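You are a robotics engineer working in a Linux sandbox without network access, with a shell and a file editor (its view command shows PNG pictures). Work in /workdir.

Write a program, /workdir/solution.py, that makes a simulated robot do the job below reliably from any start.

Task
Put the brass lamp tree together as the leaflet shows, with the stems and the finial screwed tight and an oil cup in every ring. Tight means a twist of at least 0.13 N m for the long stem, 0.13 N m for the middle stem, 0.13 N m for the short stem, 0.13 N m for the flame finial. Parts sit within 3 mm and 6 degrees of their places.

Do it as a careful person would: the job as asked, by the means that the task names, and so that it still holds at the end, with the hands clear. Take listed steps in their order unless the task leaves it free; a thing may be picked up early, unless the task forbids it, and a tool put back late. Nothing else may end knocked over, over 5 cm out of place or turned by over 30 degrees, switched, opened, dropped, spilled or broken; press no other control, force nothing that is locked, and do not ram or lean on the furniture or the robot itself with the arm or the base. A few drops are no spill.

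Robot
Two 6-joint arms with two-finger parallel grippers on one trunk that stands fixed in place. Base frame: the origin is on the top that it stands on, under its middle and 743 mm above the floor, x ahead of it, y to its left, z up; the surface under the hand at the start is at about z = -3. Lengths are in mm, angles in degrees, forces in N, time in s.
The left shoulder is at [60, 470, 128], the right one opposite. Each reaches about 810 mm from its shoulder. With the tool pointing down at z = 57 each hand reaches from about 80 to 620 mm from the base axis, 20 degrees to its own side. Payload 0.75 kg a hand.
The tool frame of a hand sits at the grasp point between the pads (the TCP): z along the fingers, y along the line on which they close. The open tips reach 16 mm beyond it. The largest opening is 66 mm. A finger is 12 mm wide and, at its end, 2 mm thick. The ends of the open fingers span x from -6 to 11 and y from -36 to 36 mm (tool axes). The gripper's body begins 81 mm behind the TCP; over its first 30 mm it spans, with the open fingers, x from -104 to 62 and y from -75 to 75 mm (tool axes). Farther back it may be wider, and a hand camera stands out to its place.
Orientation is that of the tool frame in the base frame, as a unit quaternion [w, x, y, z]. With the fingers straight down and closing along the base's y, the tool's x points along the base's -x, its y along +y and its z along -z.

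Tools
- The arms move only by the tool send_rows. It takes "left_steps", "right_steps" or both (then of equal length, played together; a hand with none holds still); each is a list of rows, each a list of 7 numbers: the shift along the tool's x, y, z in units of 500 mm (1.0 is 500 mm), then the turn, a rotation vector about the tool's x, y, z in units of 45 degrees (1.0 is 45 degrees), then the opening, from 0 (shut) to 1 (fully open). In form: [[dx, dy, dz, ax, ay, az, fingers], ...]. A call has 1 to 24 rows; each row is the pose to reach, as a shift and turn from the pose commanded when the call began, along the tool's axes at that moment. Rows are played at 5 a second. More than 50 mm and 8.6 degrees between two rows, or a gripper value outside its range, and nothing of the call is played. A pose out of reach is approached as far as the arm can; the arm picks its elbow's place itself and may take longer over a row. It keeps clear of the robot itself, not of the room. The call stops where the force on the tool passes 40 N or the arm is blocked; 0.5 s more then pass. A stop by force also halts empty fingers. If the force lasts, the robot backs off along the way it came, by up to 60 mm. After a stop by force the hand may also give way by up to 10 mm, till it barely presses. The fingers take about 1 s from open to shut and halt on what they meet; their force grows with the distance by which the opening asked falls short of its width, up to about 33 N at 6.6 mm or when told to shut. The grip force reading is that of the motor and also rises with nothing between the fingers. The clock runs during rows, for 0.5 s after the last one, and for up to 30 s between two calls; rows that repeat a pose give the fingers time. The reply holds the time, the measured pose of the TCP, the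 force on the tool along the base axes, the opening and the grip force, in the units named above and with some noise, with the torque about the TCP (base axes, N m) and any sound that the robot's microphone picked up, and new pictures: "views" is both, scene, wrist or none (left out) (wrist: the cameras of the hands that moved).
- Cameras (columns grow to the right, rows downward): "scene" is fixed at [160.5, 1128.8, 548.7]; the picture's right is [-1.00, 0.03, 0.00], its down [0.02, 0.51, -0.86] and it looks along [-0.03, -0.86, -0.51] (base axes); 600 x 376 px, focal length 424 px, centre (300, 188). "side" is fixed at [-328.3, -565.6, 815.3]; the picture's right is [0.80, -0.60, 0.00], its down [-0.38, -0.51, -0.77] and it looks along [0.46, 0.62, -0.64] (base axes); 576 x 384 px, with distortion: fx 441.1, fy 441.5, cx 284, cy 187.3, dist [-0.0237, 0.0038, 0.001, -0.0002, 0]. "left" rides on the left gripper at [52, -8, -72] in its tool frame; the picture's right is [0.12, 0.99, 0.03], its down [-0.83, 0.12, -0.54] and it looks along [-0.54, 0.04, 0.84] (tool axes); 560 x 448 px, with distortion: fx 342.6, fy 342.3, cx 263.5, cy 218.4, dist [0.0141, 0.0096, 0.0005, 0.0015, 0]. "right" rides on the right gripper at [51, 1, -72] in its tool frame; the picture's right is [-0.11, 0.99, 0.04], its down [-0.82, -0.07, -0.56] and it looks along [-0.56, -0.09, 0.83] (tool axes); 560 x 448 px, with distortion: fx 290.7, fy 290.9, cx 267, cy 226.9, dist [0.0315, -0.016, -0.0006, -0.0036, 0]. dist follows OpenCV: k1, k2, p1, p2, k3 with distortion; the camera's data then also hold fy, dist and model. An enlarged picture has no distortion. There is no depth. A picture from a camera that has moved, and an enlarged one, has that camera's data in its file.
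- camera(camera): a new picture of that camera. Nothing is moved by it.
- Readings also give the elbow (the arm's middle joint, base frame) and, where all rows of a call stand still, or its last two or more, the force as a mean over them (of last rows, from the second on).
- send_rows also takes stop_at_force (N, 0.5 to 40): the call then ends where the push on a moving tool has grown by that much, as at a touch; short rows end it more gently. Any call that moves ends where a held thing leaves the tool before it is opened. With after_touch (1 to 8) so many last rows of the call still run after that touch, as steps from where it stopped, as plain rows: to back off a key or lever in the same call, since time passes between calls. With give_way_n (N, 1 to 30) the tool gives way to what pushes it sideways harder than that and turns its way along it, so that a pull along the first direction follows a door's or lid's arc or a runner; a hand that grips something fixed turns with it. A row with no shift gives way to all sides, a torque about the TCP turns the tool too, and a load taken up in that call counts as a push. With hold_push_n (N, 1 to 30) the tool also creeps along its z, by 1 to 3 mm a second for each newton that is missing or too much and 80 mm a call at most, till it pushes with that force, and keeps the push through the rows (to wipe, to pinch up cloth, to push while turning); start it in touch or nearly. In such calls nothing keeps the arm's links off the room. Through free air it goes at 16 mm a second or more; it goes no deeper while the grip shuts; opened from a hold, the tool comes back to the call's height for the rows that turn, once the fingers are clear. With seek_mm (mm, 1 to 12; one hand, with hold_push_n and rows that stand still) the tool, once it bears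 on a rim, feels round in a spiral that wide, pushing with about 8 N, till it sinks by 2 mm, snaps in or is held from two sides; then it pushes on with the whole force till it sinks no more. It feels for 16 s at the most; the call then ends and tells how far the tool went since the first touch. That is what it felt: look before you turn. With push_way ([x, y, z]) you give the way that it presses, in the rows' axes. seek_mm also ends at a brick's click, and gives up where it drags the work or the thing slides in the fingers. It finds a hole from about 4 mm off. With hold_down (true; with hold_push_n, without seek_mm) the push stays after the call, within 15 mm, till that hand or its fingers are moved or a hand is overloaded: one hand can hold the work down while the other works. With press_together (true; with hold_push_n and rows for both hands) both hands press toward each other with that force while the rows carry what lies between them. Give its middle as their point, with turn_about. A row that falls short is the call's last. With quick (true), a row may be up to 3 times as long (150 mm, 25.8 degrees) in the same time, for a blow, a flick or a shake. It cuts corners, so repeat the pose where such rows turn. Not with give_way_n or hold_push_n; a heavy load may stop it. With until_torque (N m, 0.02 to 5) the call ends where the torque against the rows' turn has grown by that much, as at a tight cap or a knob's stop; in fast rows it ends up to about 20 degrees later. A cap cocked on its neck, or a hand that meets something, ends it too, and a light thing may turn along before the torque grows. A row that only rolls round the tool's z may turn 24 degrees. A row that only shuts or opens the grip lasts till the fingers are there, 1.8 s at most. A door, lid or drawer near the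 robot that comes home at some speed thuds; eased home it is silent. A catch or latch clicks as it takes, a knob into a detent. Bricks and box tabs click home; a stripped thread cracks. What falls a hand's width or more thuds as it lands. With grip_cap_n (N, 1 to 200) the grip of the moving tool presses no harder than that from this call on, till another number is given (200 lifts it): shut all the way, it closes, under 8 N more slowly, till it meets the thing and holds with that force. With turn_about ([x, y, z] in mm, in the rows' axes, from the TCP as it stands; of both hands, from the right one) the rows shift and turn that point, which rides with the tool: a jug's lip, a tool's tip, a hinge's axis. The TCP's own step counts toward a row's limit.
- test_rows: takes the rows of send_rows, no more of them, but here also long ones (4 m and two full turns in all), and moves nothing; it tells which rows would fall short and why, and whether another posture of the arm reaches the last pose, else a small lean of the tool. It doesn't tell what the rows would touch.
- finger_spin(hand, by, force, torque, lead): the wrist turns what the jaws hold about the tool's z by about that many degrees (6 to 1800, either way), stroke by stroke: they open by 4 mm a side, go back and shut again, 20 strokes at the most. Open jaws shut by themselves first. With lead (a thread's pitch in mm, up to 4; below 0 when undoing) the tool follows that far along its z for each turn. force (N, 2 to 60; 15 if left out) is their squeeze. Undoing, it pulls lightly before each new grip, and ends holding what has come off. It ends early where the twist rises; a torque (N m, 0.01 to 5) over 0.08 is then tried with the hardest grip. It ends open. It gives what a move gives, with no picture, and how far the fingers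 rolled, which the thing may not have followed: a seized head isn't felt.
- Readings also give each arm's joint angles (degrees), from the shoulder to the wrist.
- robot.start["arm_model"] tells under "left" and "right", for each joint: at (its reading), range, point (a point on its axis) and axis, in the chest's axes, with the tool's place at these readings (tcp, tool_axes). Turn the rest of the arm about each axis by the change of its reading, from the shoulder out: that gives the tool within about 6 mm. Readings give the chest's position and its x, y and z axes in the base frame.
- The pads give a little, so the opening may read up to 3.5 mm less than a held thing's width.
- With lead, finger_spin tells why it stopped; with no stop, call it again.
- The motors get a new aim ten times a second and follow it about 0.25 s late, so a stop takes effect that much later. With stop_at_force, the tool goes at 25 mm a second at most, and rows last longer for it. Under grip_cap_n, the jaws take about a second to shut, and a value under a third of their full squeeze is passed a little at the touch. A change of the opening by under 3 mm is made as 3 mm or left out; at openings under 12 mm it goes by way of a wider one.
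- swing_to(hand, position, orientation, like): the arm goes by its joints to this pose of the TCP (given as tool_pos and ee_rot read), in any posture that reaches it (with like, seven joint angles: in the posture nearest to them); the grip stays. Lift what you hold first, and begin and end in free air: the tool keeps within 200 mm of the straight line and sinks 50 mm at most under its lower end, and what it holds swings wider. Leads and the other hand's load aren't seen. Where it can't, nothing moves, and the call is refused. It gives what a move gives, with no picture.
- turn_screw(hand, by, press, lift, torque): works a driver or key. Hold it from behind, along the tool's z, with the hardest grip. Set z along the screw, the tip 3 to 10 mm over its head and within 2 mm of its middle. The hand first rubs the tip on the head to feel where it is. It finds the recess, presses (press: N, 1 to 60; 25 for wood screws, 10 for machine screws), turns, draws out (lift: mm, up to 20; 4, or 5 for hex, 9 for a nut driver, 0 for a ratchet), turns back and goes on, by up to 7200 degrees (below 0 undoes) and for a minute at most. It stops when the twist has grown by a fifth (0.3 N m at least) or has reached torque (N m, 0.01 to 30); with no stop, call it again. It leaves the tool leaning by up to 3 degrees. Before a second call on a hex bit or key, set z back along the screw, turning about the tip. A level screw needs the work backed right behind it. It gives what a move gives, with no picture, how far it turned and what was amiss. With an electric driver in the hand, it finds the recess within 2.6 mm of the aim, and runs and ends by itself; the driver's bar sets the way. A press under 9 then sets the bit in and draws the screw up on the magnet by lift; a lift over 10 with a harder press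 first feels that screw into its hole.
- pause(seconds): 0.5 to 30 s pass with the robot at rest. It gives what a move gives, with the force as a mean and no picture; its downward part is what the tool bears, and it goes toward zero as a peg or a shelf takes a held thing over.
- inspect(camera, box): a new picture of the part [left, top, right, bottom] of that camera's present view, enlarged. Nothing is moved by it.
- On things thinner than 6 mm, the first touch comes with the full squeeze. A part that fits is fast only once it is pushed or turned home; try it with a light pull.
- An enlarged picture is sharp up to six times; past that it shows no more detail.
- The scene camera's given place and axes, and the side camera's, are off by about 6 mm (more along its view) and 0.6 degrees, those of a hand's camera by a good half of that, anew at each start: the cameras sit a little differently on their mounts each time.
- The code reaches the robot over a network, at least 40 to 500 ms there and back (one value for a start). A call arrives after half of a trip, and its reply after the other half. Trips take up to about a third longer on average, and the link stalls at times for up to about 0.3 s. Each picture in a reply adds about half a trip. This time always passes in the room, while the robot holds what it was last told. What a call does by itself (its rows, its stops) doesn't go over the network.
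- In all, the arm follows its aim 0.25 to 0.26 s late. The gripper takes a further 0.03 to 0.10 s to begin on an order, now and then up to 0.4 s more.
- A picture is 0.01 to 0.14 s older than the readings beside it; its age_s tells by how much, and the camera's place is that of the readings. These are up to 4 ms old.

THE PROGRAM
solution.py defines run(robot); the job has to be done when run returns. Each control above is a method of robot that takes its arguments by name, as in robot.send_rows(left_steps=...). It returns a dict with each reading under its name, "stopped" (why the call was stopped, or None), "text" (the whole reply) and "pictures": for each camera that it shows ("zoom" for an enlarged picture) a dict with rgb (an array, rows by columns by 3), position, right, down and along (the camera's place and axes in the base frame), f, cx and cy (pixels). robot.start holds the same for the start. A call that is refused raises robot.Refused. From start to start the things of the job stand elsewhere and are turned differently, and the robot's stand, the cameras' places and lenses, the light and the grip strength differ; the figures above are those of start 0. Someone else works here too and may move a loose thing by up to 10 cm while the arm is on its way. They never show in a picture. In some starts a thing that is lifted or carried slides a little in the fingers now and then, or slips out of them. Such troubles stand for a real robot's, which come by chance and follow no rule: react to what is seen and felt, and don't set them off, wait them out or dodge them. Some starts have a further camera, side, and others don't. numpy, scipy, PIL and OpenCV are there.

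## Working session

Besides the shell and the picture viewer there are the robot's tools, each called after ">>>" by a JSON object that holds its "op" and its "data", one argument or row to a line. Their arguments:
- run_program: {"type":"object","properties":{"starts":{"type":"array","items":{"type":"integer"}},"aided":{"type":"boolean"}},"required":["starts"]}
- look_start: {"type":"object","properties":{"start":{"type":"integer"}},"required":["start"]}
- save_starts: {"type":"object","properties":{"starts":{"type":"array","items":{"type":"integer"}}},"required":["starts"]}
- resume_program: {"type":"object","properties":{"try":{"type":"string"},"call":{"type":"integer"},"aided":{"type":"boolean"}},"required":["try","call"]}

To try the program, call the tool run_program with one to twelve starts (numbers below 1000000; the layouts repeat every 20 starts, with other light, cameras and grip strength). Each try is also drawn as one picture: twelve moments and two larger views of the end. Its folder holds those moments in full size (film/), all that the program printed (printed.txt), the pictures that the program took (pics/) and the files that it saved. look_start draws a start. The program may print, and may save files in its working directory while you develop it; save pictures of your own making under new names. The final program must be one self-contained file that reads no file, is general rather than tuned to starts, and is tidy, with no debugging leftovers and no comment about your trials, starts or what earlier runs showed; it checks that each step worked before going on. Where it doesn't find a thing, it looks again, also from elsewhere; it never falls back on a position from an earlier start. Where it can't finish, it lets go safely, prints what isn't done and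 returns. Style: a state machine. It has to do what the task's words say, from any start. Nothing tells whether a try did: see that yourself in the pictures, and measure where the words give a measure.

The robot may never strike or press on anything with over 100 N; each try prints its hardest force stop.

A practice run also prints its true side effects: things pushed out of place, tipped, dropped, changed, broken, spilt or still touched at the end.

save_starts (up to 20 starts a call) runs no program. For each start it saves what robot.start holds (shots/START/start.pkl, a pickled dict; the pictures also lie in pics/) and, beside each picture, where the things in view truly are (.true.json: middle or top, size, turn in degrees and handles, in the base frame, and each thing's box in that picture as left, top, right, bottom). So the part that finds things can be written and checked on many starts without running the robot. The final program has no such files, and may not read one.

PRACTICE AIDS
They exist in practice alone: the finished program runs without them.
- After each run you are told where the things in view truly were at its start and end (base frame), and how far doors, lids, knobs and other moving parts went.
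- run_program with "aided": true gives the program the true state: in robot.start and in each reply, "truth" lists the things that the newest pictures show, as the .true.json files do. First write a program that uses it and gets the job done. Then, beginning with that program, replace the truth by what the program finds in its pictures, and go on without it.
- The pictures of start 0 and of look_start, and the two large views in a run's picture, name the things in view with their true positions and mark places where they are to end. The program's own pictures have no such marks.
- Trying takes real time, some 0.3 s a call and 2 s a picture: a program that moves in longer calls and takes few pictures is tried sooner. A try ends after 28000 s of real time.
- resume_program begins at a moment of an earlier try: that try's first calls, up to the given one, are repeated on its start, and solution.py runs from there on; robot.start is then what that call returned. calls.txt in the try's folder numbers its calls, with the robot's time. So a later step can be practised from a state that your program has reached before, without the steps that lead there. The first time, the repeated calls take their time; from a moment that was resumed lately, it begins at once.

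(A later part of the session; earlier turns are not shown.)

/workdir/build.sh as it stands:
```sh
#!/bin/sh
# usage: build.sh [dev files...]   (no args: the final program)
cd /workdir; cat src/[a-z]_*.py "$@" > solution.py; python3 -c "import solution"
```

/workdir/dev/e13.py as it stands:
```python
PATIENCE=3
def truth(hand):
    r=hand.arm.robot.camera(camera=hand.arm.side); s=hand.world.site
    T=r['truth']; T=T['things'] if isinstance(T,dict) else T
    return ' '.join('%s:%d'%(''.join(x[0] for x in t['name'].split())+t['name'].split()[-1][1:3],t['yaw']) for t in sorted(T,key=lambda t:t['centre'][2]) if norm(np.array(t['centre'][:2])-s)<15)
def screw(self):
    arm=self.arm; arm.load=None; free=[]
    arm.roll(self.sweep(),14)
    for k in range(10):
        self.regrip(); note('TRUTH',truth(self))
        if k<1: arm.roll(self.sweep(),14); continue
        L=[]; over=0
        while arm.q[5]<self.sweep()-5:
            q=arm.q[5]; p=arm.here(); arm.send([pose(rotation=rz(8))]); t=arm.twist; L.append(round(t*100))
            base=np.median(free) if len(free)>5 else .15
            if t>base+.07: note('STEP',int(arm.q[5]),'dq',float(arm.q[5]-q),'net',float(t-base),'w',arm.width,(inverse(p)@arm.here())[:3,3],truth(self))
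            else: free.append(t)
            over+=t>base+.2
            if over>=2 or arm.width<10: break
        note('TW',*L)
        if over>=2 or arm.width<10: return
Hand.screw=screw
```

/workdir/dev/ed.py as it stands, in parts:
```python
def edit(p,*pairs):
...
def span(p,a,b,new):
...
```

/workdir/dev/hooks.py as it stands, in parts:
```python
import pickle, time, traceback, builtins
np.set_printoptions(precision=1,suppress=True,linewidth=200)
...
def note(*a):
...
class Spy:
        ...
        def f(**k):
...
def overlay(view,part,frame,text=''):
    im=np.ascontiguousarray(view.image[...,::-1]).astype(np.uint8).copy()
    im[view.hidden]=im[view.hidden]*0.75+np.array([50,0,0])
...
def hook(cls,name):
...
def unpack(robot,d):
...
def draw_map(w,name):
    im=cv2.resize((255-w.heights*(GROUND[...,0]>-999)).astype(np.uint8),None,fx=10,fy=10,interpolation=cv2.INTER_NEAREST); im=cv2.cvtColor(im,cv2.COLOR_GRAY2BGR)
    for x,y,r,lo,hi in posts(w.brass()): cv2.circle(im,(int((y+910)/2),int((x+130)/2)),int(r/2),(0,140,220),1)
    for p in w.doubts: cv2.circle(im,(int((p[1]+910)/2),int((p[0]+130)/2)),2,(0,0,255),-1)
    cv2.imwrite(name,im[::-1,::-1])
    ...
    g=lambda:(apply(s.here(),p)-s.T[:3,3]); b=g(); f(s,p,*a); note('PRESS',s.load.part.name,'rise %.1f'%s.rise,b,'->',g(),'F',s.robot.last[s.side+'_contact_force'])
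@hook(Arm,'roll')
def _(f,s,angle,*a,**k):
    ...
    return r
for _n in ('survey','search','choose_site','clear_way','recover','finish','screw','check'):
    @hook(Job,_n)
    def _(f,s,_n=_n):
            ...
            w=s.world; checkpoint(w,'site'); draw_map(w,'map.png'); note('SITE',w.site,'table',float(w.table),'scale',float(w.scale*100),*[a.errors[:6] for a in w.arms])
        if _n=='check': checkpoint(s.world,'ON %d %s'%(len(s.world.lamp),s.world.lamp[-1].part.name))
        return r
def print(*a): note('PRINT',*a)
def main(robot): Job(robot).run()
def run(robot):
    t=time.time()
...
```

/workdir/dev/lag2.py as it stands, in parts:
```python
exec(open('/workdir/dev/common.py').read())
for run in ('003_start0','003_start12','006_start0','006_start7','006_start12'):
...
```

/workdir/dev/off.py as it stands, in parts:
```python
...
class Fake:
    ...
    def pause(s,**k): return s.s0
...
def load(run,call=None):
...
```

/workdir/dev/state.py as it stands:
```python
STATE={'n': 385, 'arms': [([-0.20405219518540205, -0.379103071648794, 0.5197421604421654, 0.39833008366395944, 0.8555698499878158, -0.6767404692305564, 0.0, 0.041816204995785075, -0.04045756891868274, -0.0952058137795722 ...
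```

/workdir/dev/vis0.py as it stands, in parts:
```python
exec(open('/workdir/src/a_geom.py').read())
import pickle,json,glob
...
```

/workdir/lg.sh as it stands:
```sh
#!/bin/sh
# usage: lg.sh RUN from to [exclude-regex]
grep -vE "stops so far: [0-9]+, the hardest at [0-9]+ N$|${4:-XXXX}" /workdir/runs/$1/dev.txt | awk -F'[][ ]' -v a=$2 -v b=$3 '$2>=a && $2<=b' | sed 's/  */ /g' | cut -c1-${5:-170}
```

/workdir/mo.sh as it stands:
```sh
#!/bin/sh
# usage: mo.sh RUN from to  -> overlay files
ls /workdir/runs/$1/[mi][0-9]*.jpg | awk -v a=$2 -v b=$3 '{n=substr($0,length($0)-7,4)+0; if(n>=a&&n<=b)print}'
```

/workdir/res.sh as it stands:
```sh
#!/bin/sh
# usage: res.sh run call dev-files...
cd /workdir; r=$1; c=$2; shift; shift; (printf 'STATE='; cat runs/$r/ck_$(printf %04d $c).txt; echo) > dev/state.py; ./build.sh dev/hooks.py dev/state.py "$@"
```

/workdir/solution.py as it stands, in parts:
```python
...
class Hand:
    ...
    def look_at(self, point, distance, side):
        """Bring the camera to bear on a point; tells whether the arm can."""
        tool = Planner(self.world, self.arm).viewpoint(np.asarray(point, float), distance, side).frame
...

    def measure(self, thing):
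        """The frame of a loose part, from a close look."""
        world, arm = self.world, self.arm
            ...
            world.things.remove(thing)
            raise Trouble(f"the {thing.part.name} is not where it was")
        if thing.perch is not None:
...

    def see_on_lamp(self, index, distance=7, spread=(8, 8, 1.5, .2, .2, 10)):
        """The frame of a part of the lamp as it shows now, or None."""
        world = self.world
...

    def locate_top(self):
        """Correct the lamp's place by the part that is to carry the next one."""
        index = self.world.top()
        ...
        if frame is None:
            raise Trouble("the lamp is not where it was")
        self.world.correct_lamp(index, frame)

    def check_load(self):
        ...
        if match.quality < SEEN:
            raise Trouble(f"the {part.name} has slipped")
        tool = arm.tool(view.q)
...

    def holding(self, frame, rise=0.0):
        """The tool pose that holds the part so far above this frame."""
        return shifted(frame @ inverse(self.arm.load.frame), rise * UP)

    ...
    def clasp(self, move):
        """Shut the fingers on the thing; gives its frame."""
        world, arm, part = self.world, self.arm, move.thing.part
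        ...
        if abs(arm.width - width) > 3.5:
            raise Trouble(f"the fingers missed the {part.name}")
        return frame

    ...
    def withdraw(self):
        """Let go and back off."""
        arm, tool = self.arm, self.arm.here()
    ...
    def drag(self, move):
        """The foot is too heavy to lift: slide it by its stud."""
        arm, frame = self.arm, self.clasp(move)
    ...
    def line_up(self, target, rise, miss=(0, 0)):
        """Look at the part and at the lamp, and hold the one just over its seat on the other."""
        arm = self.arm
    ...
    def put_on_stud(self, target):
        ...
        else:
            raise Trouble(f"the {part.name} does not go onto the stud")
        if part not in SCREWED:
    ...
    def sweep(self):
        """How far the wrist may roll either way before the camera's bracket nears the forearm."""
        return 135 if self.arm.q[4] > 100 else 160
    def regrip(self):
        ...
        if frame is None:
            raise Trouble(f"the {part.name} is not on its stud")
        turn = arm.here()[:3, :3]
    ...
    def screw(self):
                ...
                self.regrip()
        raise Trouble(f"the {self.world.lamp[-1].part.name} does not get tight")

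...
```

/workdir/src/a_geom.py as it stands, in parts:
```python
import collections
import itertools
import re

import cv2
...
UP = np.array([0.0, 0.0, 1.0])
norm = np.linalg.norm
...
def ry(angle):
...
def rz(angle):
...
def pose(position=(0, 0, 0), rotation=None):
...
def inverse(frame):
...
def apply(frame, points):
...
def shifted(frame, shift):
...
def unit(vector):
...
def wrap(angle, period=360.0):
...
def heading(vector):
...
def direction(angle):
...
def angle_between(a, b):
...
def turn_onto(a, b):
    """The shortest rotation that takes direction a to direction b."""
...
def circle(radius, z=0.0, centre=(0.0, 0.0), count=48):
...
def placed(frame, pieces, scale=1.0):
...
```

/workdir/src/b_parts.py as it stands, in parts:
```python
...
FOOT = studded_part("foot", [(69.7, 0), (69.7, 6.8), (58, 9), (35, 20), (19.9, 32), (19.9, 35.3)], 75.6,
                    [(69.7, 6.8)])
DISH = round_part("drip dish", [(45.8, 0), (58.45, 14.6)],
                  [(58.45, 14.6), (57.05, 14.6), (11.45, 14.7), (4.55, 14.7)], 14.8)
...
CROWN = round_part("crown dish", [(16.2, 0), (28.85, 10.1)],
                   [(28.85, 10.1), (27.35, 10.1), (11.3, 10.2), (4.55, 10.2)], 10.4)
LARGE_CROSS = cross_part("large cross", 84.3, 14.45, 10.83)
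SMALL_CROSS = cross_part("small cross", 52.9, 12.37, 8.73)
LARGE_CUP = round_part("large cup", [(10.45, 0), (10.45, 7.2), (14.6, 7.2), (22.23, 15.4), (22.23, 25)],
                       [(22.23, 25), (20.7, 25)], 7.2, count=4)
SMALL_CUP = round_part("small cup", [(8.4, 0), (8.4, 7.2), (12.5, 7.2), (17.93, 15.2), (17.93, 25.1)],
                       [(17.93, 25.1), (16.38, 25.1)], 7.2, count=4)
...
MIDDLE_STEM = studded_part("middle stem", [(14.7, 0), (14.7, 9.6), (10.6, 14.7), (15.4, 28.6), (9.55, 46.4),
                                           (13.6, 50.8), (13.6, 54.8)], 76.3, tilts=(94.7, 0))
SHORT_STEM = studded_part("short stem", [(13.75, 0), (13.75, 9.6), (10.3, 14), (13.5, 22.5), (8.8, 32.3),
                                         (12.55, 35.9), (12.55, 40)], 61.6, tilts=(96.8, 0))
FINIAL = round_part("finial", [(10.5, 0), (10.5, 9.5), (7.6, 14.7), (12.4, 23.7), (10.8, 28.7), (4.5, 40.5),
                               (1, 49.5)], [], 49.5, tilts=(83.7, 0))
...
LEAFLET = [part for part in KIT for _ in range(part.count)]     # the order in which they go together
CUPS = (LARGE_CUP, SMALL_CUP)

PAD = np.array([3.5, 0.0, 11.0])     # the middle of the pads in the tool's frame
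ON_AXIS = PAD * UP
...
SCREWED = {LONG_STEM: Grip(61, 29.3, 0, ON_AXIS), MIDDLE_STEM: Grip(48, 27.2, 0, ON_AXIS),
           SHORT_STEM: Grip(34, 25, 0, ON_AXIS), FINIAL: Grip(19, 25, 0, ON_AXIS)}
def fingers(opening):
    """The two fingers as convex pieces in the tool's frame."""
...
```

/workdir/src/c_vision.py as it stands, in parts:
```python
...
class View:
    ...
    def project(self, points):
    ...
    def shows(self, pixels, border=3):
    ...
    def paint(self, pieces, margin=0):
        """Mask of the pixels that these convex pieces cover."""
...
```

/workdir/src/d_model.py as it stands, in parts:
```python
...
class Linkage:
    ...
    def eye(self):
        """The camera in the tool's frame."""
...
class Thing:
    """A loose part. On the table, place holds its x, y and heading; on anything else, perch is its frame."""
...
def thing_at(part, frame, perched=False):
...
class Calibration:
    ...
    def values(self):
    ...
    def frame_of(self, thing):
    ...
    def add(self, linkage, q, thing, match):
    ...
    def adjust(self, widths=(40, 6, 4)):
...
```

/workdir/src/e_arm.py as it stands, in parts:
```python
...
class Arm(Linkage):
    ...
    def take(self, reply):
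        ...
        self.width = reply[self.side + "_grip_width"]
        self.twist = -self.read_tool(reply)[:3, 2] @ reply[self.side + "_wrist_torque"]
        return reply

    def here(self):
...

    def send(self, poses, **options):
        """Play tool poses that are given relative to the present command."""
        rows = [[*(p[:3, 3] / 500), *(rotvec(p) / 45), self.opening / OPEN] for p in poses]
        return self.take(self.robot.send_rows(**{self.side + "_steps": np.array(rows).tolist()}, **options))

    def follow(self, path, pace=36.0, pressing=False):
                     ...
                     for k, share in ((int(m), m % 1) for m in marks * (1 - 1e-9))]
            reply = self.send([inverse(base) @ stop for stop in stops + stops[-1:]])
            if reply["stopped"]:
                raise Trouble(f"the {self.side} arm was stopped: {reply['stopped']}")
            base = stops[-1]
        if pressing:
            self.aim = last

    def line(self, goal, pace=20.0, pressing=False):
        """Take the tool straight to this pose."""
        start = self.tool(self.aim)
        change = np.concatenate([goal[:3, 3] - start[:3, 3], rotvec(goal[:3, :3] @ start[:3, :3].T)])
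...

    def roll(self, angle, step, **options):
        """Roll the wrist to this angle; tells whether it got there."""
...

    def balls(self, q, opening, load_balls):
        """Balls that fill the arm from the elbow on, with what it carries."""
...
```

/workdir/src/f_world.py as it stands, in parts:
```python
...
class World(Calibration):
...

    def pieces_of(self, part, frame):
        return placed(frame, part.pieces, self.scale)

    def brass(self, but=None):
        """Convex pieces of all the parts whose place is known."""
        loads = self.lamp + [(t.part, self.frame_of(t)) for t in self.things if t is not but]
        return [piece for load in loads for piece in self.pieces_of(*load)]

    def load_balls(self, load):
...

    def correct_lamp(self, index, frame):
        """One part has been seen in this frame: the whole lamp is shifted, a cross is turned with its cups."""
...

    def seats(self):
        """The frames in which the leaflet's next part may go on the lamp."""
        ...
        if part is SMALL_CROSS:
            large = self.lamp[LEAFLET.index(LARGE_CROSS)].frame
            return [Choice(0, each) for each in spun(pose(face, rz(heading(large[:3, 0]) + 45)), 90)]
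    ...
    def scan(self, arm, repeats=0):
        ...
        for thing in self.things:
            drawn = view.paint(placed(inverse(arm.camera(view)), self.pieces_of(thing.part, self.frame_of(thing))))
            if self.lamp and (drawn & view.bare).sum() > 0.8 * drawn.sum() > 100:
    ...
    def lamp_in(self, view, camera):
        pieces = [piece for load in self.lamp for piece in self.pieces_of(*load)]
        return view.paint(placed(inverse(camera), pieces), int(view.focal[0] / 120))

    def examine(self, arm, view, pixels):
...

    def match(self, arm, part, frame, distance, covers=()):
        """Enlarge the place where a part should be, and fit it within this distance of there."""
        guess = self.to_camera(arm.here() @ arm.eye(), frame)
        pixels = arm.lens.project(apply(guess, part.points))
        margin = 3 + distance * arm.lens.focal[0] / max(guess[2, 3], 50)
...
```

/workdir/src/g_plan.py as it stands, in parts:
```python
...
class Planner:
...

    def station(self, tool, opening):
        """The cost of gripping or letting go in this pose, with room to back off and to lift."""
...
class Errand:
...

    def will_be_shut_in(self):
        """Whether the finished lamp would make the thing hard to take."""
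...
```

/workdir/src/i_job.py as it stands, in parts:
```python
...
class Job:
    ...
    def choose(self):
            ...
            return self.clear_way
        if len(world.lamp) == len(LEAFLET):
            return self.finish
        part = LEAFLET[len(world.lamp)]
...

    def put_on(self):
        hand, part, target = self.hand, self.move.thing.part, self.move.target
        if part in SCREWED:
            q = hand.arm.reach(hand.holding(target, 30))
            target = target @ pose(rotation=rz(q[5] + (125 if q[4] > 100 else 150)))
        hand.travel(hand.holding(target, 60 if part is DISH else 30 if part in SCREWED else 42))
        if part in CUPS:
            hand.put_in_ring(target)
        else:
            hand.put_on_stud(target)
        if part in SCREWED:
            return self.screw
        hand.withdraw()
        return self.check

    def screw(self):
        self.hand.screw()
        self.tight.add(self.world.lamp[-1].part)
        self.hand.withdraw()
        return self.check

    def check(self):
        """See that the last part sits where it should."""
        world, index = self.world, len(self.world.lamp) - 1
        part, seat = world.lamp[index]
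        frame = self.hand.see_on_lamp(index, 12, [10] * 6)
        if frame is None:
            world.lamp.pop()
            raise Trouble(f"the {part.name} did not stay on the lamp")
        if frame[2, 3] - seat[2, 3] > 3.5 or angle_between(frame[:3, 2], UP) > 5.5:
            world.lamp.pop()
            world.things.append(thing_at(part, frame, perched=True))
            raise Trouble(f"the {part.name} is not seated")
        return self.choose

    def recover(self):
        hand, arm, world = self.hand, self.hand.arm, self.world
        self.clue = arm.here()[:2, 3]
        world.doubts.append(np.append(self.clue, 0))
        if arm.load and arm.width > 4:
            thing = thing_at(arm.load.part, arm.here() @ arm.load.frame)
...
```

View /workdir/pics/m1.png

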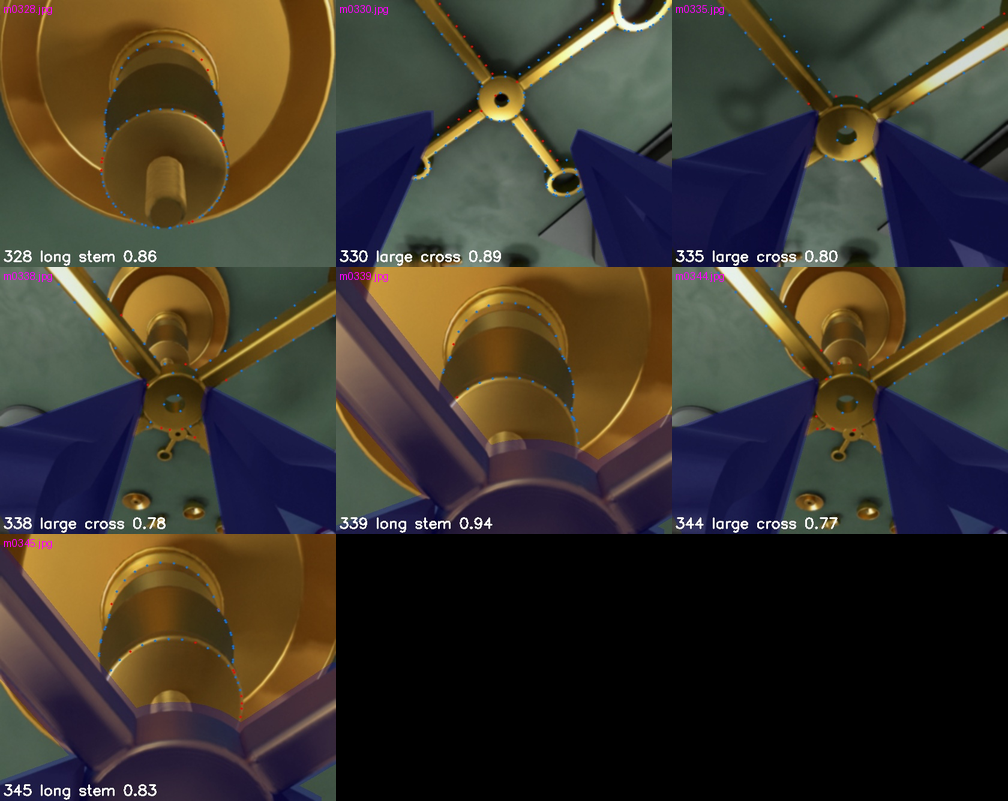

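```bash
cd /workdir && cp -r src /tmp/src_ctx4
python3 - <<'E'
import sys; sys.path.insert(0,'dev')
from ed import *
span('src/e_arm.py','    def roll(self','    def balls(self','''    def roll(self, turn, step):
        """Roll the wrist by this angle, by at most the step in each row."""
        aim, calls = self.aim, 1 + int(abs(turn) / 170)
        angles = np.linspace(0, turn / calls, 2 + int(abs(turn) / calls / step))[1:]
        for _ in range(calls):
            self.send([pose(rotation=rz(angle)) for angle in angles])
        self.aim = np.append(aim[:5], self.q[5])

    def grip(self, opening):
        aim, self.opening = self.aim, min(opening, OPEN)
        self.send([np.eye(4)] * 3)
        self.aim = aim

''')
edit('src/e_arm.py',
('''    def send(self, poses, **options):''','''    def send(self, poses):'''),
('''        return self.take(self.robot.send_rows(**{self.side + "_steps": np.array(rows).tolist()}, **options))
''','''        reply = self.robot.send_rows(**{self.side + "_steps": np.array(rows).tolist()})
        self.take(reply)
        if reply["stopped"]:
            raise Trouble(f"the {self.side} arm was stopped: {reply['stopped']}")
'''),
('''"_wrist_torque"]
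        return reply
''','''"_wrist_torque"]
'''),
('''            reply = self.send([inverse(base) @ stop for stop in stops + stops[-1:]])
            if reply["stopped"]:
                raise Trouble(f"the {self.side} arm was stopped: {reply['stopped']}")
''','''            self.send([inverse(base) @ stop for stop in stops + stops[-1:]])
'''),
('''            self.aim = last

''','''            self.aim = last
        elif norm((self.tool(last) - self.here())[:3, 3]) > 30:
            raise Trouble(f"the {self.side} arm did not get where it was sent")

'''))
span('src/f_world.py','    def correct_lamp(','    def seats(','''    def stud(self):
        """How far the stud stands out over the top of the lamp."""
        carrier, frame = self.lamp[self.top()]
        tip = max(each[2, 3] + part.height * self.scale for part, each in self.lamp if part not in CUPS)
        return tip - frame[2, 3] - carrier.seat * self.scale

    def shift_lamp(self, site):
        shift = np.append(site - self.lamp[0].frame[:2, 3], 0)
        self.lamp, self.site = [Load(part, shifted(frame, shift)) for part, frame in self.lamp], site

    def tier(self, cross, angle=0.0):
        """A cross and its cups, turned about the lamp's axis."""
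        turn = pose([*self.site, 0], rz(angle)) @ pose([*-self.site, 0])
        return [Load(part, turn @ frame) for part, frame in self.lamp[TIERS[cross]]]

    def turn_tier(self, cross, angle):
        self.lamp[TIERS[cross]] = self.tier(cross, angle)

    def stagger_error(self):
        """The turn of the small cross that would bring its arms midway between those of the large one."""
        large, small = (heading(self.tier(cross)[0].frame[:3, 0]) for cross in TIERS)
        return wrap(large + 45 - small, 90)

    def rough_heading(self, view, camera, cross):
        """The turn of a tier that explains the most of the brass in the view."""
        def drawn(loads):
            return view.paint(placed(inverse(camera), self.pieces_of(loads)))

        votes = (view.brass * 1 - view.bare) * ~(view.hidden | drawn(self.lamp[:TIERS[cross].start]))
        return max(range(-45, 45, 3), key=lambda angle: votes[drawn(self.tier(cross, angle))].sum())

''')
edit('src/f_world.py',
('''    def pieces_of(self, part, frame):
        return placed(frame, part.pieces, self.scale)
''','''    def pieces_of(self, loads):
        return [piece for part, frame in loads for piece in placed(frame, part.pieces, self.scale)]
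'''),
('''        loads = self.lamp + [(t.part, self.frame_of(t)) for t in self.things if t is not but]
        return [piece for load in loads for piece in self.pieces_of(*load)]
''','''        return self.pieces_of(self.lamp + [(t.part, self.frame_of(t)) for t in self.things if t is not but])
'''),
('self.pieces_of(thing.part, self.frame_of(thing))','self.pieces_of([(thing.part, self.frame_of(thing))])'),
('''        pieces = [piece for load in self.lamp for piece in self.pieces_of(*load)]
        return view.paint(placed(inverse(camera), pieces), int(view.focal[0] / 120))
''','''        return view.paint(placed(inverse(camera), self.pieces_of(self.lamp)), int(view.focal[0] / 120))
'''),
('large = self.lamp[LEAFLET.index(LARGE_CROSS)].frame','large = self.tier(LARGE_CROSS)[0].frame'),
('''distance, covers=()):
        """Enlarge the place where a part should be, and fit it within this distance of there."""''','''distance, covers=(), focus=None):
        """Enlarge the place where a part or its focus should be, and fit it within this distance of there."""'''),
('apply(guess, part.points))','apply(guess, part.points if focus is None else focus))'),
)
edit('src/b_parts.py',('CUPS = (LARGE_CUP, SMALL_CUP)\n','''CUPS = (LARGE_CUP, SMALL_CUP)
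TIERS = {cross: slice(LEAFLET.index(cross), LEAFLET.index(cross) + 5) for cross in (LARGE_CROSS, SMALL_CROSS)}
'''))
edit('src/g_plan.py',('''    def station(self, tool, opening):''','''    def past_load(self, tool, points):
        """The pose beside this one from which the camera sees most of the points past the part in the hand."""
        arm, view, back = self.arm, copy.copy(self.arm.lens), inverse(self.arm.eye())
        view.hidden = view.paint(placed(back, fingers(arm.width) + self.world.pieces_of([arm.load])), 3)
        choices = [Choice(0, tool)]
        for distance, side in itertools.product((0, 15, 30, 45), range(0, 360, 45)):
            beside = shifted(tool, distance * direction(heading(tool[:3, 1]) + side))
            q = arm.solve(beside)
            if q is not None and self.gap(q) > 8:
                seen = view.shows(view.project(apply(back @ inverse(beside), points)), 12)
                choices.append(Choice(distance / 150 - seen.mean(), beside))
        return cheapest(choices).frame

    def station(self, tool, opening):'''),
('''    def will_be_shut_in(self):''','''    def resting_place(self, arm):
        """A frame on the table in which this arm can put down what it holds."""
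        part, planner, choices = self.thing.part, self.planners[self.world.arms.index(arm)], []
        for spot, tilt in itertools.product(free_spots(self.world, self.thing, [arm], 6), part.tilts):
            for frame in spun(self.world.frame_of(Thing(part, tilt, [*spot, 0])), 20):
                tool = frame @ inverse(arm.load.frame)
                choices.append(Choice(planner.station(tool, arm.width + 16) + angle_between(tool[:3, 2], -UP), frame))
        return cheapest(choices).frame

    def will_be_shut_in(self):'''))
edit('src/a_geom.py',('import collections\n','import collections\nimport copy\n'),('import re\n',''))
E
cat > src/h_hand.py <<'E'
# --------------------------------------------------------------------------------------
# What a hand does with the parts; each skill raises Trouble where it does not work out
# --------------------------------------------------------------------------------------

SEEN, SURE = 0.5, 0.75  # least and sufficient quality of a match close to where the part is expected
HOVER = 42              # how high over its seat a part is brought
# Where to try a hole, in mm from where it was seen, along the tool's axes.
TRIES = [(0, 0), (0, 0), (2.5, 0), (-2.5, 0), (0, 2.5), (0, -2.5), (0, 0)]
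TIGHTEN, PROVE = 0.24, 0.16     # N m beyond the wrist's friction: to screw home, and to try undoing


class Hand:
    def __init__(self, world, arm):
        self.world, self.arm = world, arm
        self.idle_twists = [0.14] * 3   # what the wrist reads while a part turns freely

    # Getting about and looking

    def travel(self, tool):
        self.arm.follow(Planner(self.world, self.arm).route(self.arm.reach(tool)))

    def park(self):
        rest = pose([230, 1.1 * self.arm.shoulder[1], 290], DOWN)
        if norm((self.arm.here() - rest)[:3, 3]) > 30:
            self.travel(rest)

    def look_at(self, point, distance, side):
        """Bring the camera to bear on a point; tells whether the arm can."""
        tool = Planner(self.world, self.arm).viewpoint(np.asarray(point, float), distance, side).frame
        if tool is not None:
            self.travel(tool)
        return tool is not None

    def measure(self, thing):
        """The frame of a loose part, from a close look."""
        world, arm = self.world, self.arm
        view, match = world.match(arm, thing.part, world.frame_of(thing), 14)
        if match.quality < GOOD:
            world.things.remove(thing)
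            raise Trouble(f"the {thing.part.name} is not where it was")
        if thing.perch is not None:
            return world.fused(arm, view, thing.part, thing.perch, match, [10] * 6)
        world.add(arm, view.q, thing, match)
        world.adjust()
        return world.fused(arm, view, thing.part, world.frame_of(thing), match, (10, 10, .7, .2, .2, 20))

    def by_its_hole(self, part, frame, covers=()):
        """The frame of a wide part, made good by a close look at its middle."""
        if part.radius > 25 and part is not FOOT:
            view, match = self.world.match(self.arm, part, frame, 5, covers, circle(15, part.seat))
            if match.quality > SEEN:
                return self.world.fused(self.arm, view, part, frame, match, (3, 3, 3, .2, .2, .2))
        return frame

    def covers(self, index):
        """The pieces that may hide a part of the lamp."""
        held = [(arm.load.part, arm.here() @ arm.load.frame) for arm in self.world.arms if arm.load]
        return self.world.pieces_of(self.world.lamp[index + 1:] + held)

    def see_on_lamp(self, index, distance=7, spread=(15, 15, 1, .2, .2, 10)):
        """The frame of a part of the lamp as it shows now, or None."""
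        part, frame = self.world.lamp[index]
        view, match = self.world.match(self.arm, part, frame, distance, self.covers(index))
        return self.world.fused(self.arm, view, part, frame, match, spread) if match.quality > SEEN else None

    def locate_top(self, distance=7):
        """Correct the lamp's place by the part that is to carry the next one."""
        world, index = self.world, self.world.top()
        (part, before), frame = world.lamp[index], self.see_on_lamp(index, distance)
        if frame is None:
            raise Trouble("the lamp is not where it was")
        if self.arm.load and self.arm.load.part not in CUPS:
            frame = self.by_its_hole(part, frame, self.covers(index))
        world.shift_lamp(frame[:2, 3])
        if part.rings:
            world.turn_tier(part, heading(frame[:3, 0]) - heading(before[:3, 0]))

    def see_tier(self, view, cross):
        """Find how a cross with all its cups is turned; tells how many of the cups show in their rings."""
        world, places = self.world, []
        world.turn_tier(cross, world.rough_heading(view, self.arm.camera(view), cross))
        for index in range(len(world.lamp))[TIERS[cross]][1:]:
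            frame = self.see_on_lamp(index, 8)
            if frame is not None:
                places.append([world.lamp[index].frame[:2, 3], frame[:2, 3]])
        if len(places) > 1:
            before, seen = ((places - np.mean(places, axis=0)) @ [1, 1j]).T
            world.turn_tier(cross, np.angle(seen @ before.conj(), deg=True))
        return len(places)

    def check_load(self):
        """See how the part lies in the fingers; it may have swung round between the pads."""
        world, arm, part, looks = self.world, self.arm, self.arm.load.part, []
        for swing in (0, 12, -12, 25, -25):
            frame = arm.here() @ pose(PAD, ry(swing)) @ pose(-PAD) @ arm.load.frame
            looks.append((*world.match(arm, part, frame, 10 if swing else 6), frame))
            view, match, frame = max(looks, key=lambda look: look[1].quality)
            if match.quality > SURE:
                break
        if match.quality < SEEN:
            raise Trouble(f"the {part.name} has slipped")
        frame = self.by_its_hole(part, world.fused(arm, view, part, frame, match, [5] * 6))
        arm.load = Load(part, inverse(arm.tool(view.q)) @ frame)

    # Taking and putting down

    def holding(self, frame, rise=0.0):
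        """The tool pose that holds the part so far above this frame."""
        return shifted(frame @ inverse(self.arm.load.frame), rise * UP)

    def height_over(self, frame):
        return (self.arm.here() @ self.arm.load.frame - frame)[2, 3]

    def clasp(self, move):
        """Shut the fingers on the thing; gives its frame."""
        world, arm, part = self.world, self.arm, move.thing.part
        width, arm.opening = move.grip.width * world.scale, OPEN
        self.travel(world.frame_of(move.thing) @ move.grasp @ BACK_OFF)
        frame = self.measure(move.thing)
        tool = frame @ move.grasp
        near = tool @ pose([0, 0, -16])
        arm.opening = min(width + (8 if part is CROWN else 16), OPEN)
        arm.line(near, 8)
        arm.settle(near, PAD, 1.2, 3)
        arm.line(tool, 5)
        arm.settle(tool, PAD, 1.2 if move.grip.lean else 0.6)
        arm.grip(0)
        world.things.remove(move.thing)
        if abs(arm.width - width) > 3.5:
            raise Trouble(f"the fingers missed the {part.name}")
        return frame

    def pick(self, move):
        arm, frame = self.arm, self.clasp(move)
        arm.load = Load(move.thing.part, inverse(arm.here()) @ frame)
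        arm.line(self.holding(frame, 45), 12)
        self.check_load()

    def withdraw(self):
        """Let go and back off."""
        arm, tool = self.arm, self.arm.here()
        arm.grip(arm.width + (8 if arm.load and arm.load.part is CROWN else 16))
        arm.load = None
        arm.line(tool @ BACK_OFF, 12)
        arm.grip(OPEN)

    def set_down(self, frame):
        """Where the part cannot be made out in the fingers, it is put down as it was last seen."""
        arm = self.arm
        self.travel(self.holding(frame, 40))
        with contextlib.suppress(Trouble):
            self.check_load()
        arm.line(self.holding(frame, 7))
        arm.line(self.holding(frame, -2), 3, pressing=True)
        thing = thing_at(arm.load.part, arm.here() @ arm.load.frame)
        self.world.things.append(thing)
        self.withdraw()
        self.measure(thing)

    def drag(self, move):
        """The foot is too heavy to lift: slide it by its stud."""
        arm, frame = self.arm, self.clasp(move)
        in_hand = inverse(arm.here()) @ frame
        way = (move.target - frame)[:3, 3] * [1, 1, 0]
        arm.line(shifted(arm.here(), way + 10 * unit(way) + 5 * UP), 4, pressing=True)
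        arm.line(arm.here(), 4)
        self.world.lamp.append(Load(FOOT, self.world.frame_of(thing_at(FOOT, arm.here() @ in_hand))))
        self.withdraw()

    def swing_tier(self, move):
        """Turn a loose cross by one of its cups."""
        arm, frame = self.arm, self.clasp(move)
        goal = move.target @ inverse(move.thing.perch) @ arm.here()
        arm.line(goal, 3)
        arm.settle(goal, PAD, 0.6, 3)
        self.withdraw()

    # Putting parts on the lamp

    def line_up(self, target, rise, miss=(0, 0)):
        """Look at the part and at the lamp, and hold the one just over its seat on the other."""
        world, arm, part = self.world, self.arm, self.arm.load.part
        if part is DISH:
            self.travel(self.holding(target, rise + 18))
            self.check_load()
        else:
            self.travel(Planner(world, arm).past_load(self.holding(target, HOVER), apply(target, circle(18))))
            self.check_load()
            self.locate_top()
            target = min((seat.frame for seat in world.seats()), key=lambda seat: norm((seat - target) * [20, 20, 20, 1]))
            arm.line(self.holding(target, HOVER - 5))
        over = self.holding(target, rise) @ pose([*miss, 0])
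        arm.line(over, 8)
        arm.settle(over, arm.load.frame[:3, 3])
        return target

    def put_in_ring(self, target):
        arm = self.arm
        target = self.line_up(target, 11)
        arm.press(arm.load.frame[:3, 3], (-3 - self.height_over(target)) * UP)
        self.world.lamp.append(Load(arm.load.part, target))

    def put_on_stud(self, target):
        arm, part, stud = self.arm, self.arm.load.part, self.world.stud()
        for miss in TRIES:
            target = self.line_up(target, stud + 4, miss)
            if part in SCREWED and angle_between(arm.here()[:3, 2], -UP) > 5:
                raise Trouble(f"the {part.name} sits askew in the fingers")
            arm.press(arm.load.frame[:3, 3], (stud - 7 - self.height_over(target)) * UP)
            if self.height_over(target) < stud - 1.8:
                break
            arm.line(self.holding(target, stud + 18), 8)
        else:
            raise Trouble(f"the {part.name} does not go onto the stud")
        if part in SCREWED:
            self.catch_thread()
        else:
            arm.line(self.holding(target, -2), 5, pressing=True)
        self.world.lamp.append(Load(part, target))

    # Screwing

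    def sweep(self):
        """How far the wrist may roll either way before the camera's bracket nears the forearm."""
        return 135 if self.arm.q[4] > 100 else 160

    def catch_thread(self):
        """Give the part its first turn; tells whether it then holds against a light pull."""
        arm = self.arm
        arm.roll(self.sweep() - arm.q[5], 14)
        low = arm.here()
        arm.line(shifted(low, 9 * UP), 3, pressing=True)
        caught = (arm.here() - low)[2, 3] < 3.5
        arm.line(low, 3, pressing=True)
        return caught

    def regrip(self, angle):
        """Open, roll the wrist to this angle and take the top part anew; gives its height over its seat."""
        world, arm = self.world, self.arm
        part, seat = world.lamp[-1]
        arm.load = None
        arm.grip(SCREWED[part].width + 14)
        arm.roll(angle - arm.q[5], 22)
        frame = self.see_on_lamp(len(world.lamp) - 1, 9, (8, 8, 8, .2, .2, 10))
        if frame is None:
            raise Trouble(f"the {part.name} is not on its stud")
        turn = arm.here()[:3, :3]
        middle = apply(frame, SCREWED[part].height * world.scale * UP)
        tool = pose(middle, turn_onto(turn[:, 2], -UP) @ turn) @ pose(-ON_AXIS)
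        arm.aim = arm.q
        arm.line(tool, 4)
        arm.settle(tool, ON_AXIS, 0.8, 2)
        arm.grip(0)
        return frame[2, 3] - seat[2, 3]

    def twist(self, angle, torque):
        """Turn the part step by step until it resists with this torque; gives the turn, or None."""
        arm, turned, felt = self.arm, 0, torque
        while turned < abs(angle):
            step = 4 if felt > 0.05 else 8
            arm.roll(np.sign(angle) * step, 24)
            turned, reading = turned + step, np.sign(angle) * arm.twist
            felt = reading - np.median(self.idle_twists)
            if felt > torque:
                return turned
            if felt < 0.07:
                self.idle_twists.append(reading)
            if arm.width < 12:
                raise Trouble(f"the fingers slipped off the {self.world.lamp[-1].part.name}")
        return None

    def run_down(self, quick_strokes):
        """Turn the top part down its thread until it bears on its seat."""
        for stroke in range(12):
            if self.regrip(-self.sweep()) > 3.5 and stroke < quick_strokes:
                self.arm.roll(2 * self.sweep(), 14)
            elif self.twist(2 * self.sweep() - 8, TIGHTEN):
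                return
        raise Trouble(f"the {self.world.lamp[-1].part.name} does not run down")

    def tighten(self):
        """The parts below settle under the first twists, so repeat them until the top part stays put."""
        firm = 0
        for _ in range(12):
            self.regrip(-self.sweep())
            turned = self.twist(2 * self.sweep() - 8, TIGHTEN)
            firm = firm + 1 if turned and turned <= 12 else 0
            if firm == 2:
                return
        raise Trouble(f"the {self.world.lamp[-1].part.name} does not get tight")


E
python3 - <<'E'
import sys; sys.path.insert(0,'/workdir/dev')
from ed import *
span('src/i_job.py','    def put_on(self):','def run(robot):','''    def put_on(self):
        hand, part, target = self.hand, self.move.thing.part, self.move.target
        if part in SCREWED:     # begin with the wrist rolled far back
            q = hand.arm.reach(hand.holding(target, HOVER))
            hand.put_on_stud(target @ pose(rotation=rz(q[5] + (120 if q[4] > 100 else 145))))
            hand.run_down(quick_strokes=2)
            return self.tighten
        if part in CUPS:
            hand.put_in_ring(target)
        else:
            hand.put_on_stud(target)
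        hand.withdraw()
        return self.check

    def resume_screwing(self):
        world = self.world
        part, frame = world.lamp[-1]
        hand = self.use(world.nearest_arm(world.site))
        turn = rz(heading(world.site - hand.arm.shoulder[:2])) @ DOWN
        hand.travel(pose(apply(frame, (part.height * world.scale + 30) * UP), turn))
        hand.run_down(quick_strokes=0)
        return self.tighten

    def tighten(self):
        self.hand.tighten()
        self.tight.add(self.world.lamp[-1].part)
        self.hand.withdraw()
        return self.check

    def check(self):
        """See that the last part sits where it should."""
        world, index = self.world, len(self.world.lamp) - 1
        part, seat = world.lamp[index]
        frame = self.hand.see_on_lamp(index, 12, [10] * 6)
        if frame is None:
            world.lamp.pop()
            raise Trouble(f"the {part.name} did not stay on the lamp")
        if frame[2, 3] - seat[2, 3] > 3.5 or angle_between(frame[:3, 2], UP) > 5.5:
            world.lamp.pop()
            world.things.append(thing_at(part, frame, perched=True))
            raise Trouble(f"the {part.name} is not seated")
        crosses_may_have_turned = part in (MIDDLE_STEM, SHORT_STEM, FINIAL) or index + 1 == TIERS[SMALL_CROSS].stop
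        return self.inspect if crosses_may_have_turned else self.choose

    def inspect(self):
        """Look at the lamp from above: how its crosses are turned, and whether the cups are in."""
        world = self.world
        hand = self.use(world.nearest_arm(world.site))
        crosses = [cross for cross, tier in TIERS.items() if len(world.lamp) >= tier.stop]
        for distance in (300, 260, 220):
            if hand.look_at(world.lamp[TIERS[crosses[-1]].start].frame[:3, 3], distance, next(self.sides)):
                view = hand.arm.picture()
                if min(hand.see_tier(view, cross) for cross in crosses) > 2:
                    break
        if len(world.lamp) == TIERS[SMALL_CROSS].stop and abs(world.stagger_error()) > 2:
            return self.stagger
        return self.choose

    def stagger(self):
        """Bring the arms of the small cross midway between those of the large one."""
        world, moves = self.world, []
        angle = np.clip(world.stagger_error(), -20, 20)
        for (part, frame), goal in zip(world.tier(SMALL_CROSS)[1:], world.tier(SMALL_CROSS, angle)[1:]):
            cup = thing_at(part, frame, perched=True)
            moves.append(Errand(world, cup).move(cup, [Choice(0, goal.frame)]))
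        move = cheapest(moves)
        world.things.append(move.thing)
        self.use(move.arm).swing_tier(move)
        world.turn_tier(SMALL_CROSS, angle)
        return self.inspect

    def recover(self):
        hand, arm, world = self.hand, self.hand.arm, self.world
        self.clue = arm.here()[:2, 3]
        world.doubts.append(np.append(self.clue, 0))
        if arm.load:
            arm.grip(0)
        if arm.load and arm.width > 4:
            if norm(self.clue - world.site) < 120 or arm.here()[2, 3] < 60:
                arm.line(shifted(arm.here(), 30 * UP), 8)
            hand.set_down(Errand(world, thing_at(arm.load.part, arm.here() @ arm.load.frame)).resting_place(arm))
        elif arm.opening < OPEN:
            hand.withdraw()
        return self.search

    def finish(self):
        for hand in self.hands:
            hand.park()
        print("Not done:" if len(self.world.lamp) < len(LEAFLET) else "Done.", *(p.name for p in LEAFLET[len(self.world.lamp):]))


''')
edit('src/i_job.py',('''        if len(world.lamp) == len(LEAFLET):
''','''        if world.lamp[-1].part in SCREWED.keys() - self.tight:
            return self.resume_screwing
        if len(world.lamp) == len(LEAFLET):
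'''))
edit('src/a_geom.py',('import copy\n','import contextlib\nimport copy\n'))
edit('dev/hooks.py',('import pickle, time,','import re, pickle, time,'),
('im=np.ascontiguousarray(view.image[...,::-1]).astype','im=np.ascontiguousarray(view.image[...,::-1]).clip(0,255).astype'),
('(int((y+910)/2),int((x+130)/2))','(int((y+1010)/2),int((x+250)/2))'),('(int((p[1]+910)/2),int((p[0]+130)/2))','(int((p[1]+1010)/2),int((p[0]+250)/2))'),
("'finish','screw','check')","'finish','tighten','check','inspect','stagger','resume_screwing')"),
("        if _n=='check':","        if _n=='inspect': note('HEADINGS',*[heading(s.world.lamp[t.start].frame[:3,0])%90 for t in TIERS.values() if t.start<len(s.world.lamp)],truth(s.hand))\n        if _n=='check':"),
("s.world.lamp[-1].part.name))\n","s.world.lamp[-1].part.name)); s.world.lamp[-1].part in (SMALL_CROSS,SMALL_CUP) and note('TRUTH',truth(s.hand))\n"))
span('dev/hooks.py',"@hook(Arm,'roll')","for _n in (",'''def truth(hand):
    if 'truth' not in hand.arm.robot.r.start: return ''
    r=hand.arm.robot.camera(camera='scene'); s=hand.world.site
    T=r['truth']; T=T['things'] if isinstance(T,dict) else T
    return ' '.join('%s:%d'%(t['name'][0]+t['name'].split()[-1][:3],t['yaw']) for t in sorted(T,key=lambda t:t['centre'][2]) if norm(np.array(t['centre'][:2])-s)<15 and 'dish' not in t['name'] and 'col' not in t['name'])
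_TW=[]
@hook(Arm,'roll')
def _(f,s,*a): f(s,*a); _TW.append(s.twist)
@hook(Hand,'twist')
def _(f,s,angle,*a):
    _TW.clear(); p=s.arm.here()
    try: r=f(s,angle,*a)
    finally:
        b=np.median(s.idle_twists); note('TWIST',s.world.lamp[-1].part.name,'back' if angle<0 else 'fwd',len(_TW),'idle %.2f'%b,*[round((t*np.sign(angle)-b)*100) for t in _TW[-12:]],'walk',(inverse(p)@s.arm.here())[:3,3],'w',s.arm.width,truth(s))
    return r
@hook(Hand,'regrip')
def _(f,s,*a):
    r=f(s,*a); note('REGRIP h',float(r),'w',s.arm.width); return r
@hook(Hand,'catch_thread')
def _(f,s,*a):
    r=f(s,*a); note('CAUGHT',r); return r
''')
E
cat > dev/e15.py <<'E'
PATIENCE=4
def tighten(self):
    firm=0
    for k in range(9):
        self.arm.grip(self.arm.width+14); self.arm.robot.pause(seconds=6 if k%2 else .5)
        self.regrip(20-self.sweep())
        back=self.twist(-12,PROVE)
        turned=self.twist(2*self.sweep()-30,TIGHTEN)
        firm=firm+1 if back else 0
        note('CYCLE',k,'back',back,'fwd',turned)
        if firm==3: return
Hand.tighten=tighten
E
./build.sh dev/hooks.py dev/e15.py; sed -i 's/hook(Hand,.screw.)//' dev/hooks.py
```

```text
(no output)
```

```bash
cd /workdir && cat > dev/e16.py <<'E'
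def job_of(robot):
    j=Job.__new__(Job); w=unpack(robot,STATE)
    W=World; globals()['World']=lambda r:w; j.__init__(robot); globals()['World']=W
    j.hand=j.hands[w.arms.index(w.nearest_arm(w.site))]; j.tight={l.part for l in w.lamp}
    return j
E
cat > dev/e17.py <<'E'
def main(robot):
    j=job_of(robot); w=j.world
    j.inspect()
    e=World.stagger_error; World.stagger_error=lambda s:15.
    j.stagger(); World.stagger_error=e
    s=j.inspect
    for k in range(6):
        s=s()
        if s==j.choose: break
    j.inspect()
E
./res.sh 023_start14 906 dev/e16.py dev/e17.py
```

```text
(no output)
```

>>> {"op": "resume_program", "data": {
  "try": "023_start14",
  "call": 906,
  "aided": true
}}

```text
start 14: the program ran to its end; ended at 1274 s after 47 calls; force stops 0; side effects: none; picture: runs/027_start14/film.png
truly, at the start (base frame, mm): lamp foot middle [285.0, 136.0, 37.0], turned -87.0 degrees; drip dish middle [279.0, 291.0, 7.0], turned -83.0 degrees; lamp collar middle [323.0, -30.0, 7.0], turned -131.0 degrees; large lamp cross middle [266.0, 435.0, 5.0], turned -51.0 degrees; large oil cup middle [313.0, -367.0, 13.0], turned -105.0 degrees; large oil cup middle [440.0, -170.0, 13.0], turned -31.0 degrees; large oil cup middle [358.0, -306.0, 13.0], turned -101.0 degrees; large oil cup middle [442.0, 260.0, 13.0], turned 68.0 degrees; small lamp cross middle [181.0, -77.0, 5.0], turned 65.0 degrees; small oil cup middle [203.0, 652.0, 13.0], turned 41.0 degrees; small oil cup middle [81.0, -236.0, 13.0], turned 26.0 degrees; small oil cup middle [427.0, 72.0, 13.0], turned 170.0 degrees; small oil cup middle [405.0, -273.0, 13.0], turned 115.0 degrees; crown dish middle [422.0, -59.0, 5.0], turned -169.0 degrees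; long stem middle [321.0, -192.0, 16.0], turned -143.0 degrees; middle stem middle [30.0, -341.0, 15.0], turned -13.0 degrees
truly, at the end (base frame, mm): lamp foot middle [285.0, 136.0, 37.0], turned -88.0 degrees; drip dish middle [284.0, 136.0, 41.0], turned -109.0 degrees; lamp collar middle [284.0, 136.0, 56.0], turned 170.0 degrees; large lamp cross middle [285.0, 136.0, 133.0], turned -165.0 degrees; large oil cup middle [363.0, 157.0, 144.0], turned -96.0 degrees; large oil cup middle [305.0, 57.0, 144.0], turned -155.0 degrees; large oil cup middle [206.0, 115.0, 144.0], turned -110.0 degrees; large oil cup middle [264.0, 214.0, 144.0], turned -89.0 degrees; small lamp cross middle [284.0, 136.0, 197.0], turned 152.0 degrees; small oil cup middle [309.0, 180.0, 207.0], turned 162.0 degrees; small oil cup middle [240.0, 160.0, 207.0], turned 77.0 degrees; small oil cup middle [329.0, 112.0, 207.0], turned 168.0 degrees; small oil cup middle [260.0, 91.0, 207.0], turned 80.0 degrees; crown dish middle [422.0, -59.0, 5.0], turned -169.0 degrees; long stem middle [285.0, 136.0, 106.0], turned -121.0 degrees; middle stem middle [285.0, 136.0, 175.0], turned -131.0 degrees
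```

```bash
cd /workdir && ./lg.sh 027_start14 0 2000 "move" 130 | head -60;  python3 mont.py pics/m1.png 4 0.45 runs/027_start14/pics/*_left.png $(./mo.sh 027_start14 900 921)
```

```text
[909 t1238] STATE inspect
[912 t1244] match left large cup 0.79 at [200.3 117.4 132.8] off [-0.4 -2.7 -3.5 -0. 0.6 0. ]
[913 t1244] match left large cup 0.95 at [358.1 156.2 132.8] off [ 0.7 0.8 -2. -0.2 -0.1 0. ]
[914 t1244] match left large cup 0.98 at [298.6 57.9 132.8] off [ 1.8 -1. -1.8 0.3 0.2 -0. ]
[915 t1244] match left large cup 0.91 at [259.8 215.7 132.8] off [-1. -0.8 -2.6 -0.4 0.6 0. ]
[916 t1244] match left small cup 0.95 at [314.5 173.7 195.8] off [-0.5 -0.8 -1.1 -1.6 1. 0. ]
[917 t1244] match left small cup 0.97 at [244. 99.9 195.8] off [ 0.4 -0.6 -1.1 0.1 0.5 -0. ]
[918 t1244] match left small cup 0.96 at [316.1 101.6 195.8] off [ 0.5 0.2 -0.4 -0.2 0.5 0. ]
[919 t1244] match left small cup 0.89 at [242.3 172.1 195.8] off [ 0.1 -1.3 -1.2 -0.6 0.5 0. ]
[920 t1244] HEADINGS 14.80 46.91 lfoo:-88 lste:-121 lcro:-165 mste:-131 scro:137
[920 t1244] STATE stagger
[920 t1244] PICK left small cup 0 [244.3 99.5 -97.9] cost 29.01 leans 0 0 to [255.2 91.8 195.8] 
[922 t1249] match left small cup 0.89 at [244.3 99.5 195.8] off [ 0.6 -0.2 0.3 -0. 0.3 0. ]
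[931 t1266] STATE inspect
[934 t1269] match left large cup 0.80 at [200.6 116. 132.8] off [-0.7 -1.1 -3. 0.2 0.5 -0. ]
[935 t1269] match left large cup 0.96 at [357.8 157.6 132.8] off [ 0.9 -0.4 -1.7 -0.1 0.1 0. ]
[936 t1269] match left large cup 0.97 at [300. 58.3 132.8] off [ 0.4 -1.4 -1.9 -0.1 0.4 0. ]
[937 t1269] match left large cup 0.93 at [258.4 215.4 132.8] off [ 0.2 -0.4 -2.3 -0.4 0.7 0. ]
[938 t1269] match left small cup 0.98 at [303.2 181.9 195.8] off [ 1.6 -0.2 -1.3 1.5 -2.6 0. ]
[939 t1269] match left small cup 0.98 at [255.2 91.8 195.8] off [-0.1 -0.6 -0.7 -0. 0.5 0. ]
[940 t1269] match left small cup 0.96 at [324.2 112.8 195.8] off [-0.2 -0.6 -0.1 -0.2 0.4 0. ]
[941 t1269] match left small cup 0.89 at [234.2 160.8 195.8] off [ 0.6 -0.5 -0.9 -0.2 0.3 0. ]
[942 t1269] HEADINGS 14.83 61.60 lfoo:-88 lste:-121 lcro:-165 mste:-131 scro:152
[942 t1269] STATE inspect
[945 t1272] match left large cup 0.78 at [200.6 116. 132.8] off [-0.7 -1.7 -3.2 0. 0.6 -0. ]
[946 t1272] match left large cup 0.97 at [357.8 157.6 132.8] off [ 1. -0.8 -1.7 -0.2 0.2 0. ]
[947 t1272] match left large cup 0.97 at [300. 58.3 132.8] off [ 0.5 -1.8 -1.8 -0. 0.3 0. ]
[948 t1272] match left large cup 0.92 at [258.4 215.4 132.8] off [ 0.3 -0.7 -2.5 -0.3 0.7 0. ]
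[949 t1272] match left small cup 0.97 at [303.5 181.7 195.8] off [ 0.1 -1.7 -0.7 -1.4 0.4 0. ]
[950 t1272] match left small cup 0.99 at [254.9 91.9 195.8] off [ 0.2 -1.1 -0.6 0. 0.6 -0. ]
[951 t1272] match left small cup 0.96 at [324.1 112.5 195.8] off [ 0. -0.8 -0.1 -0.2 0.5 0. ]
[952 t1272] match left small cup 0.92 at [234.3 161.1 195.8] off [ 0.6 -1.1 -0.7 -0.2 0.3 0. ]
[953 t1272] HEADINGS 14.86 61.64 lfoo:-88 lste:-121 lcro:-165 mste:-131 scro:152
[953 t1272] END real 72.66 cpu 3.29
```

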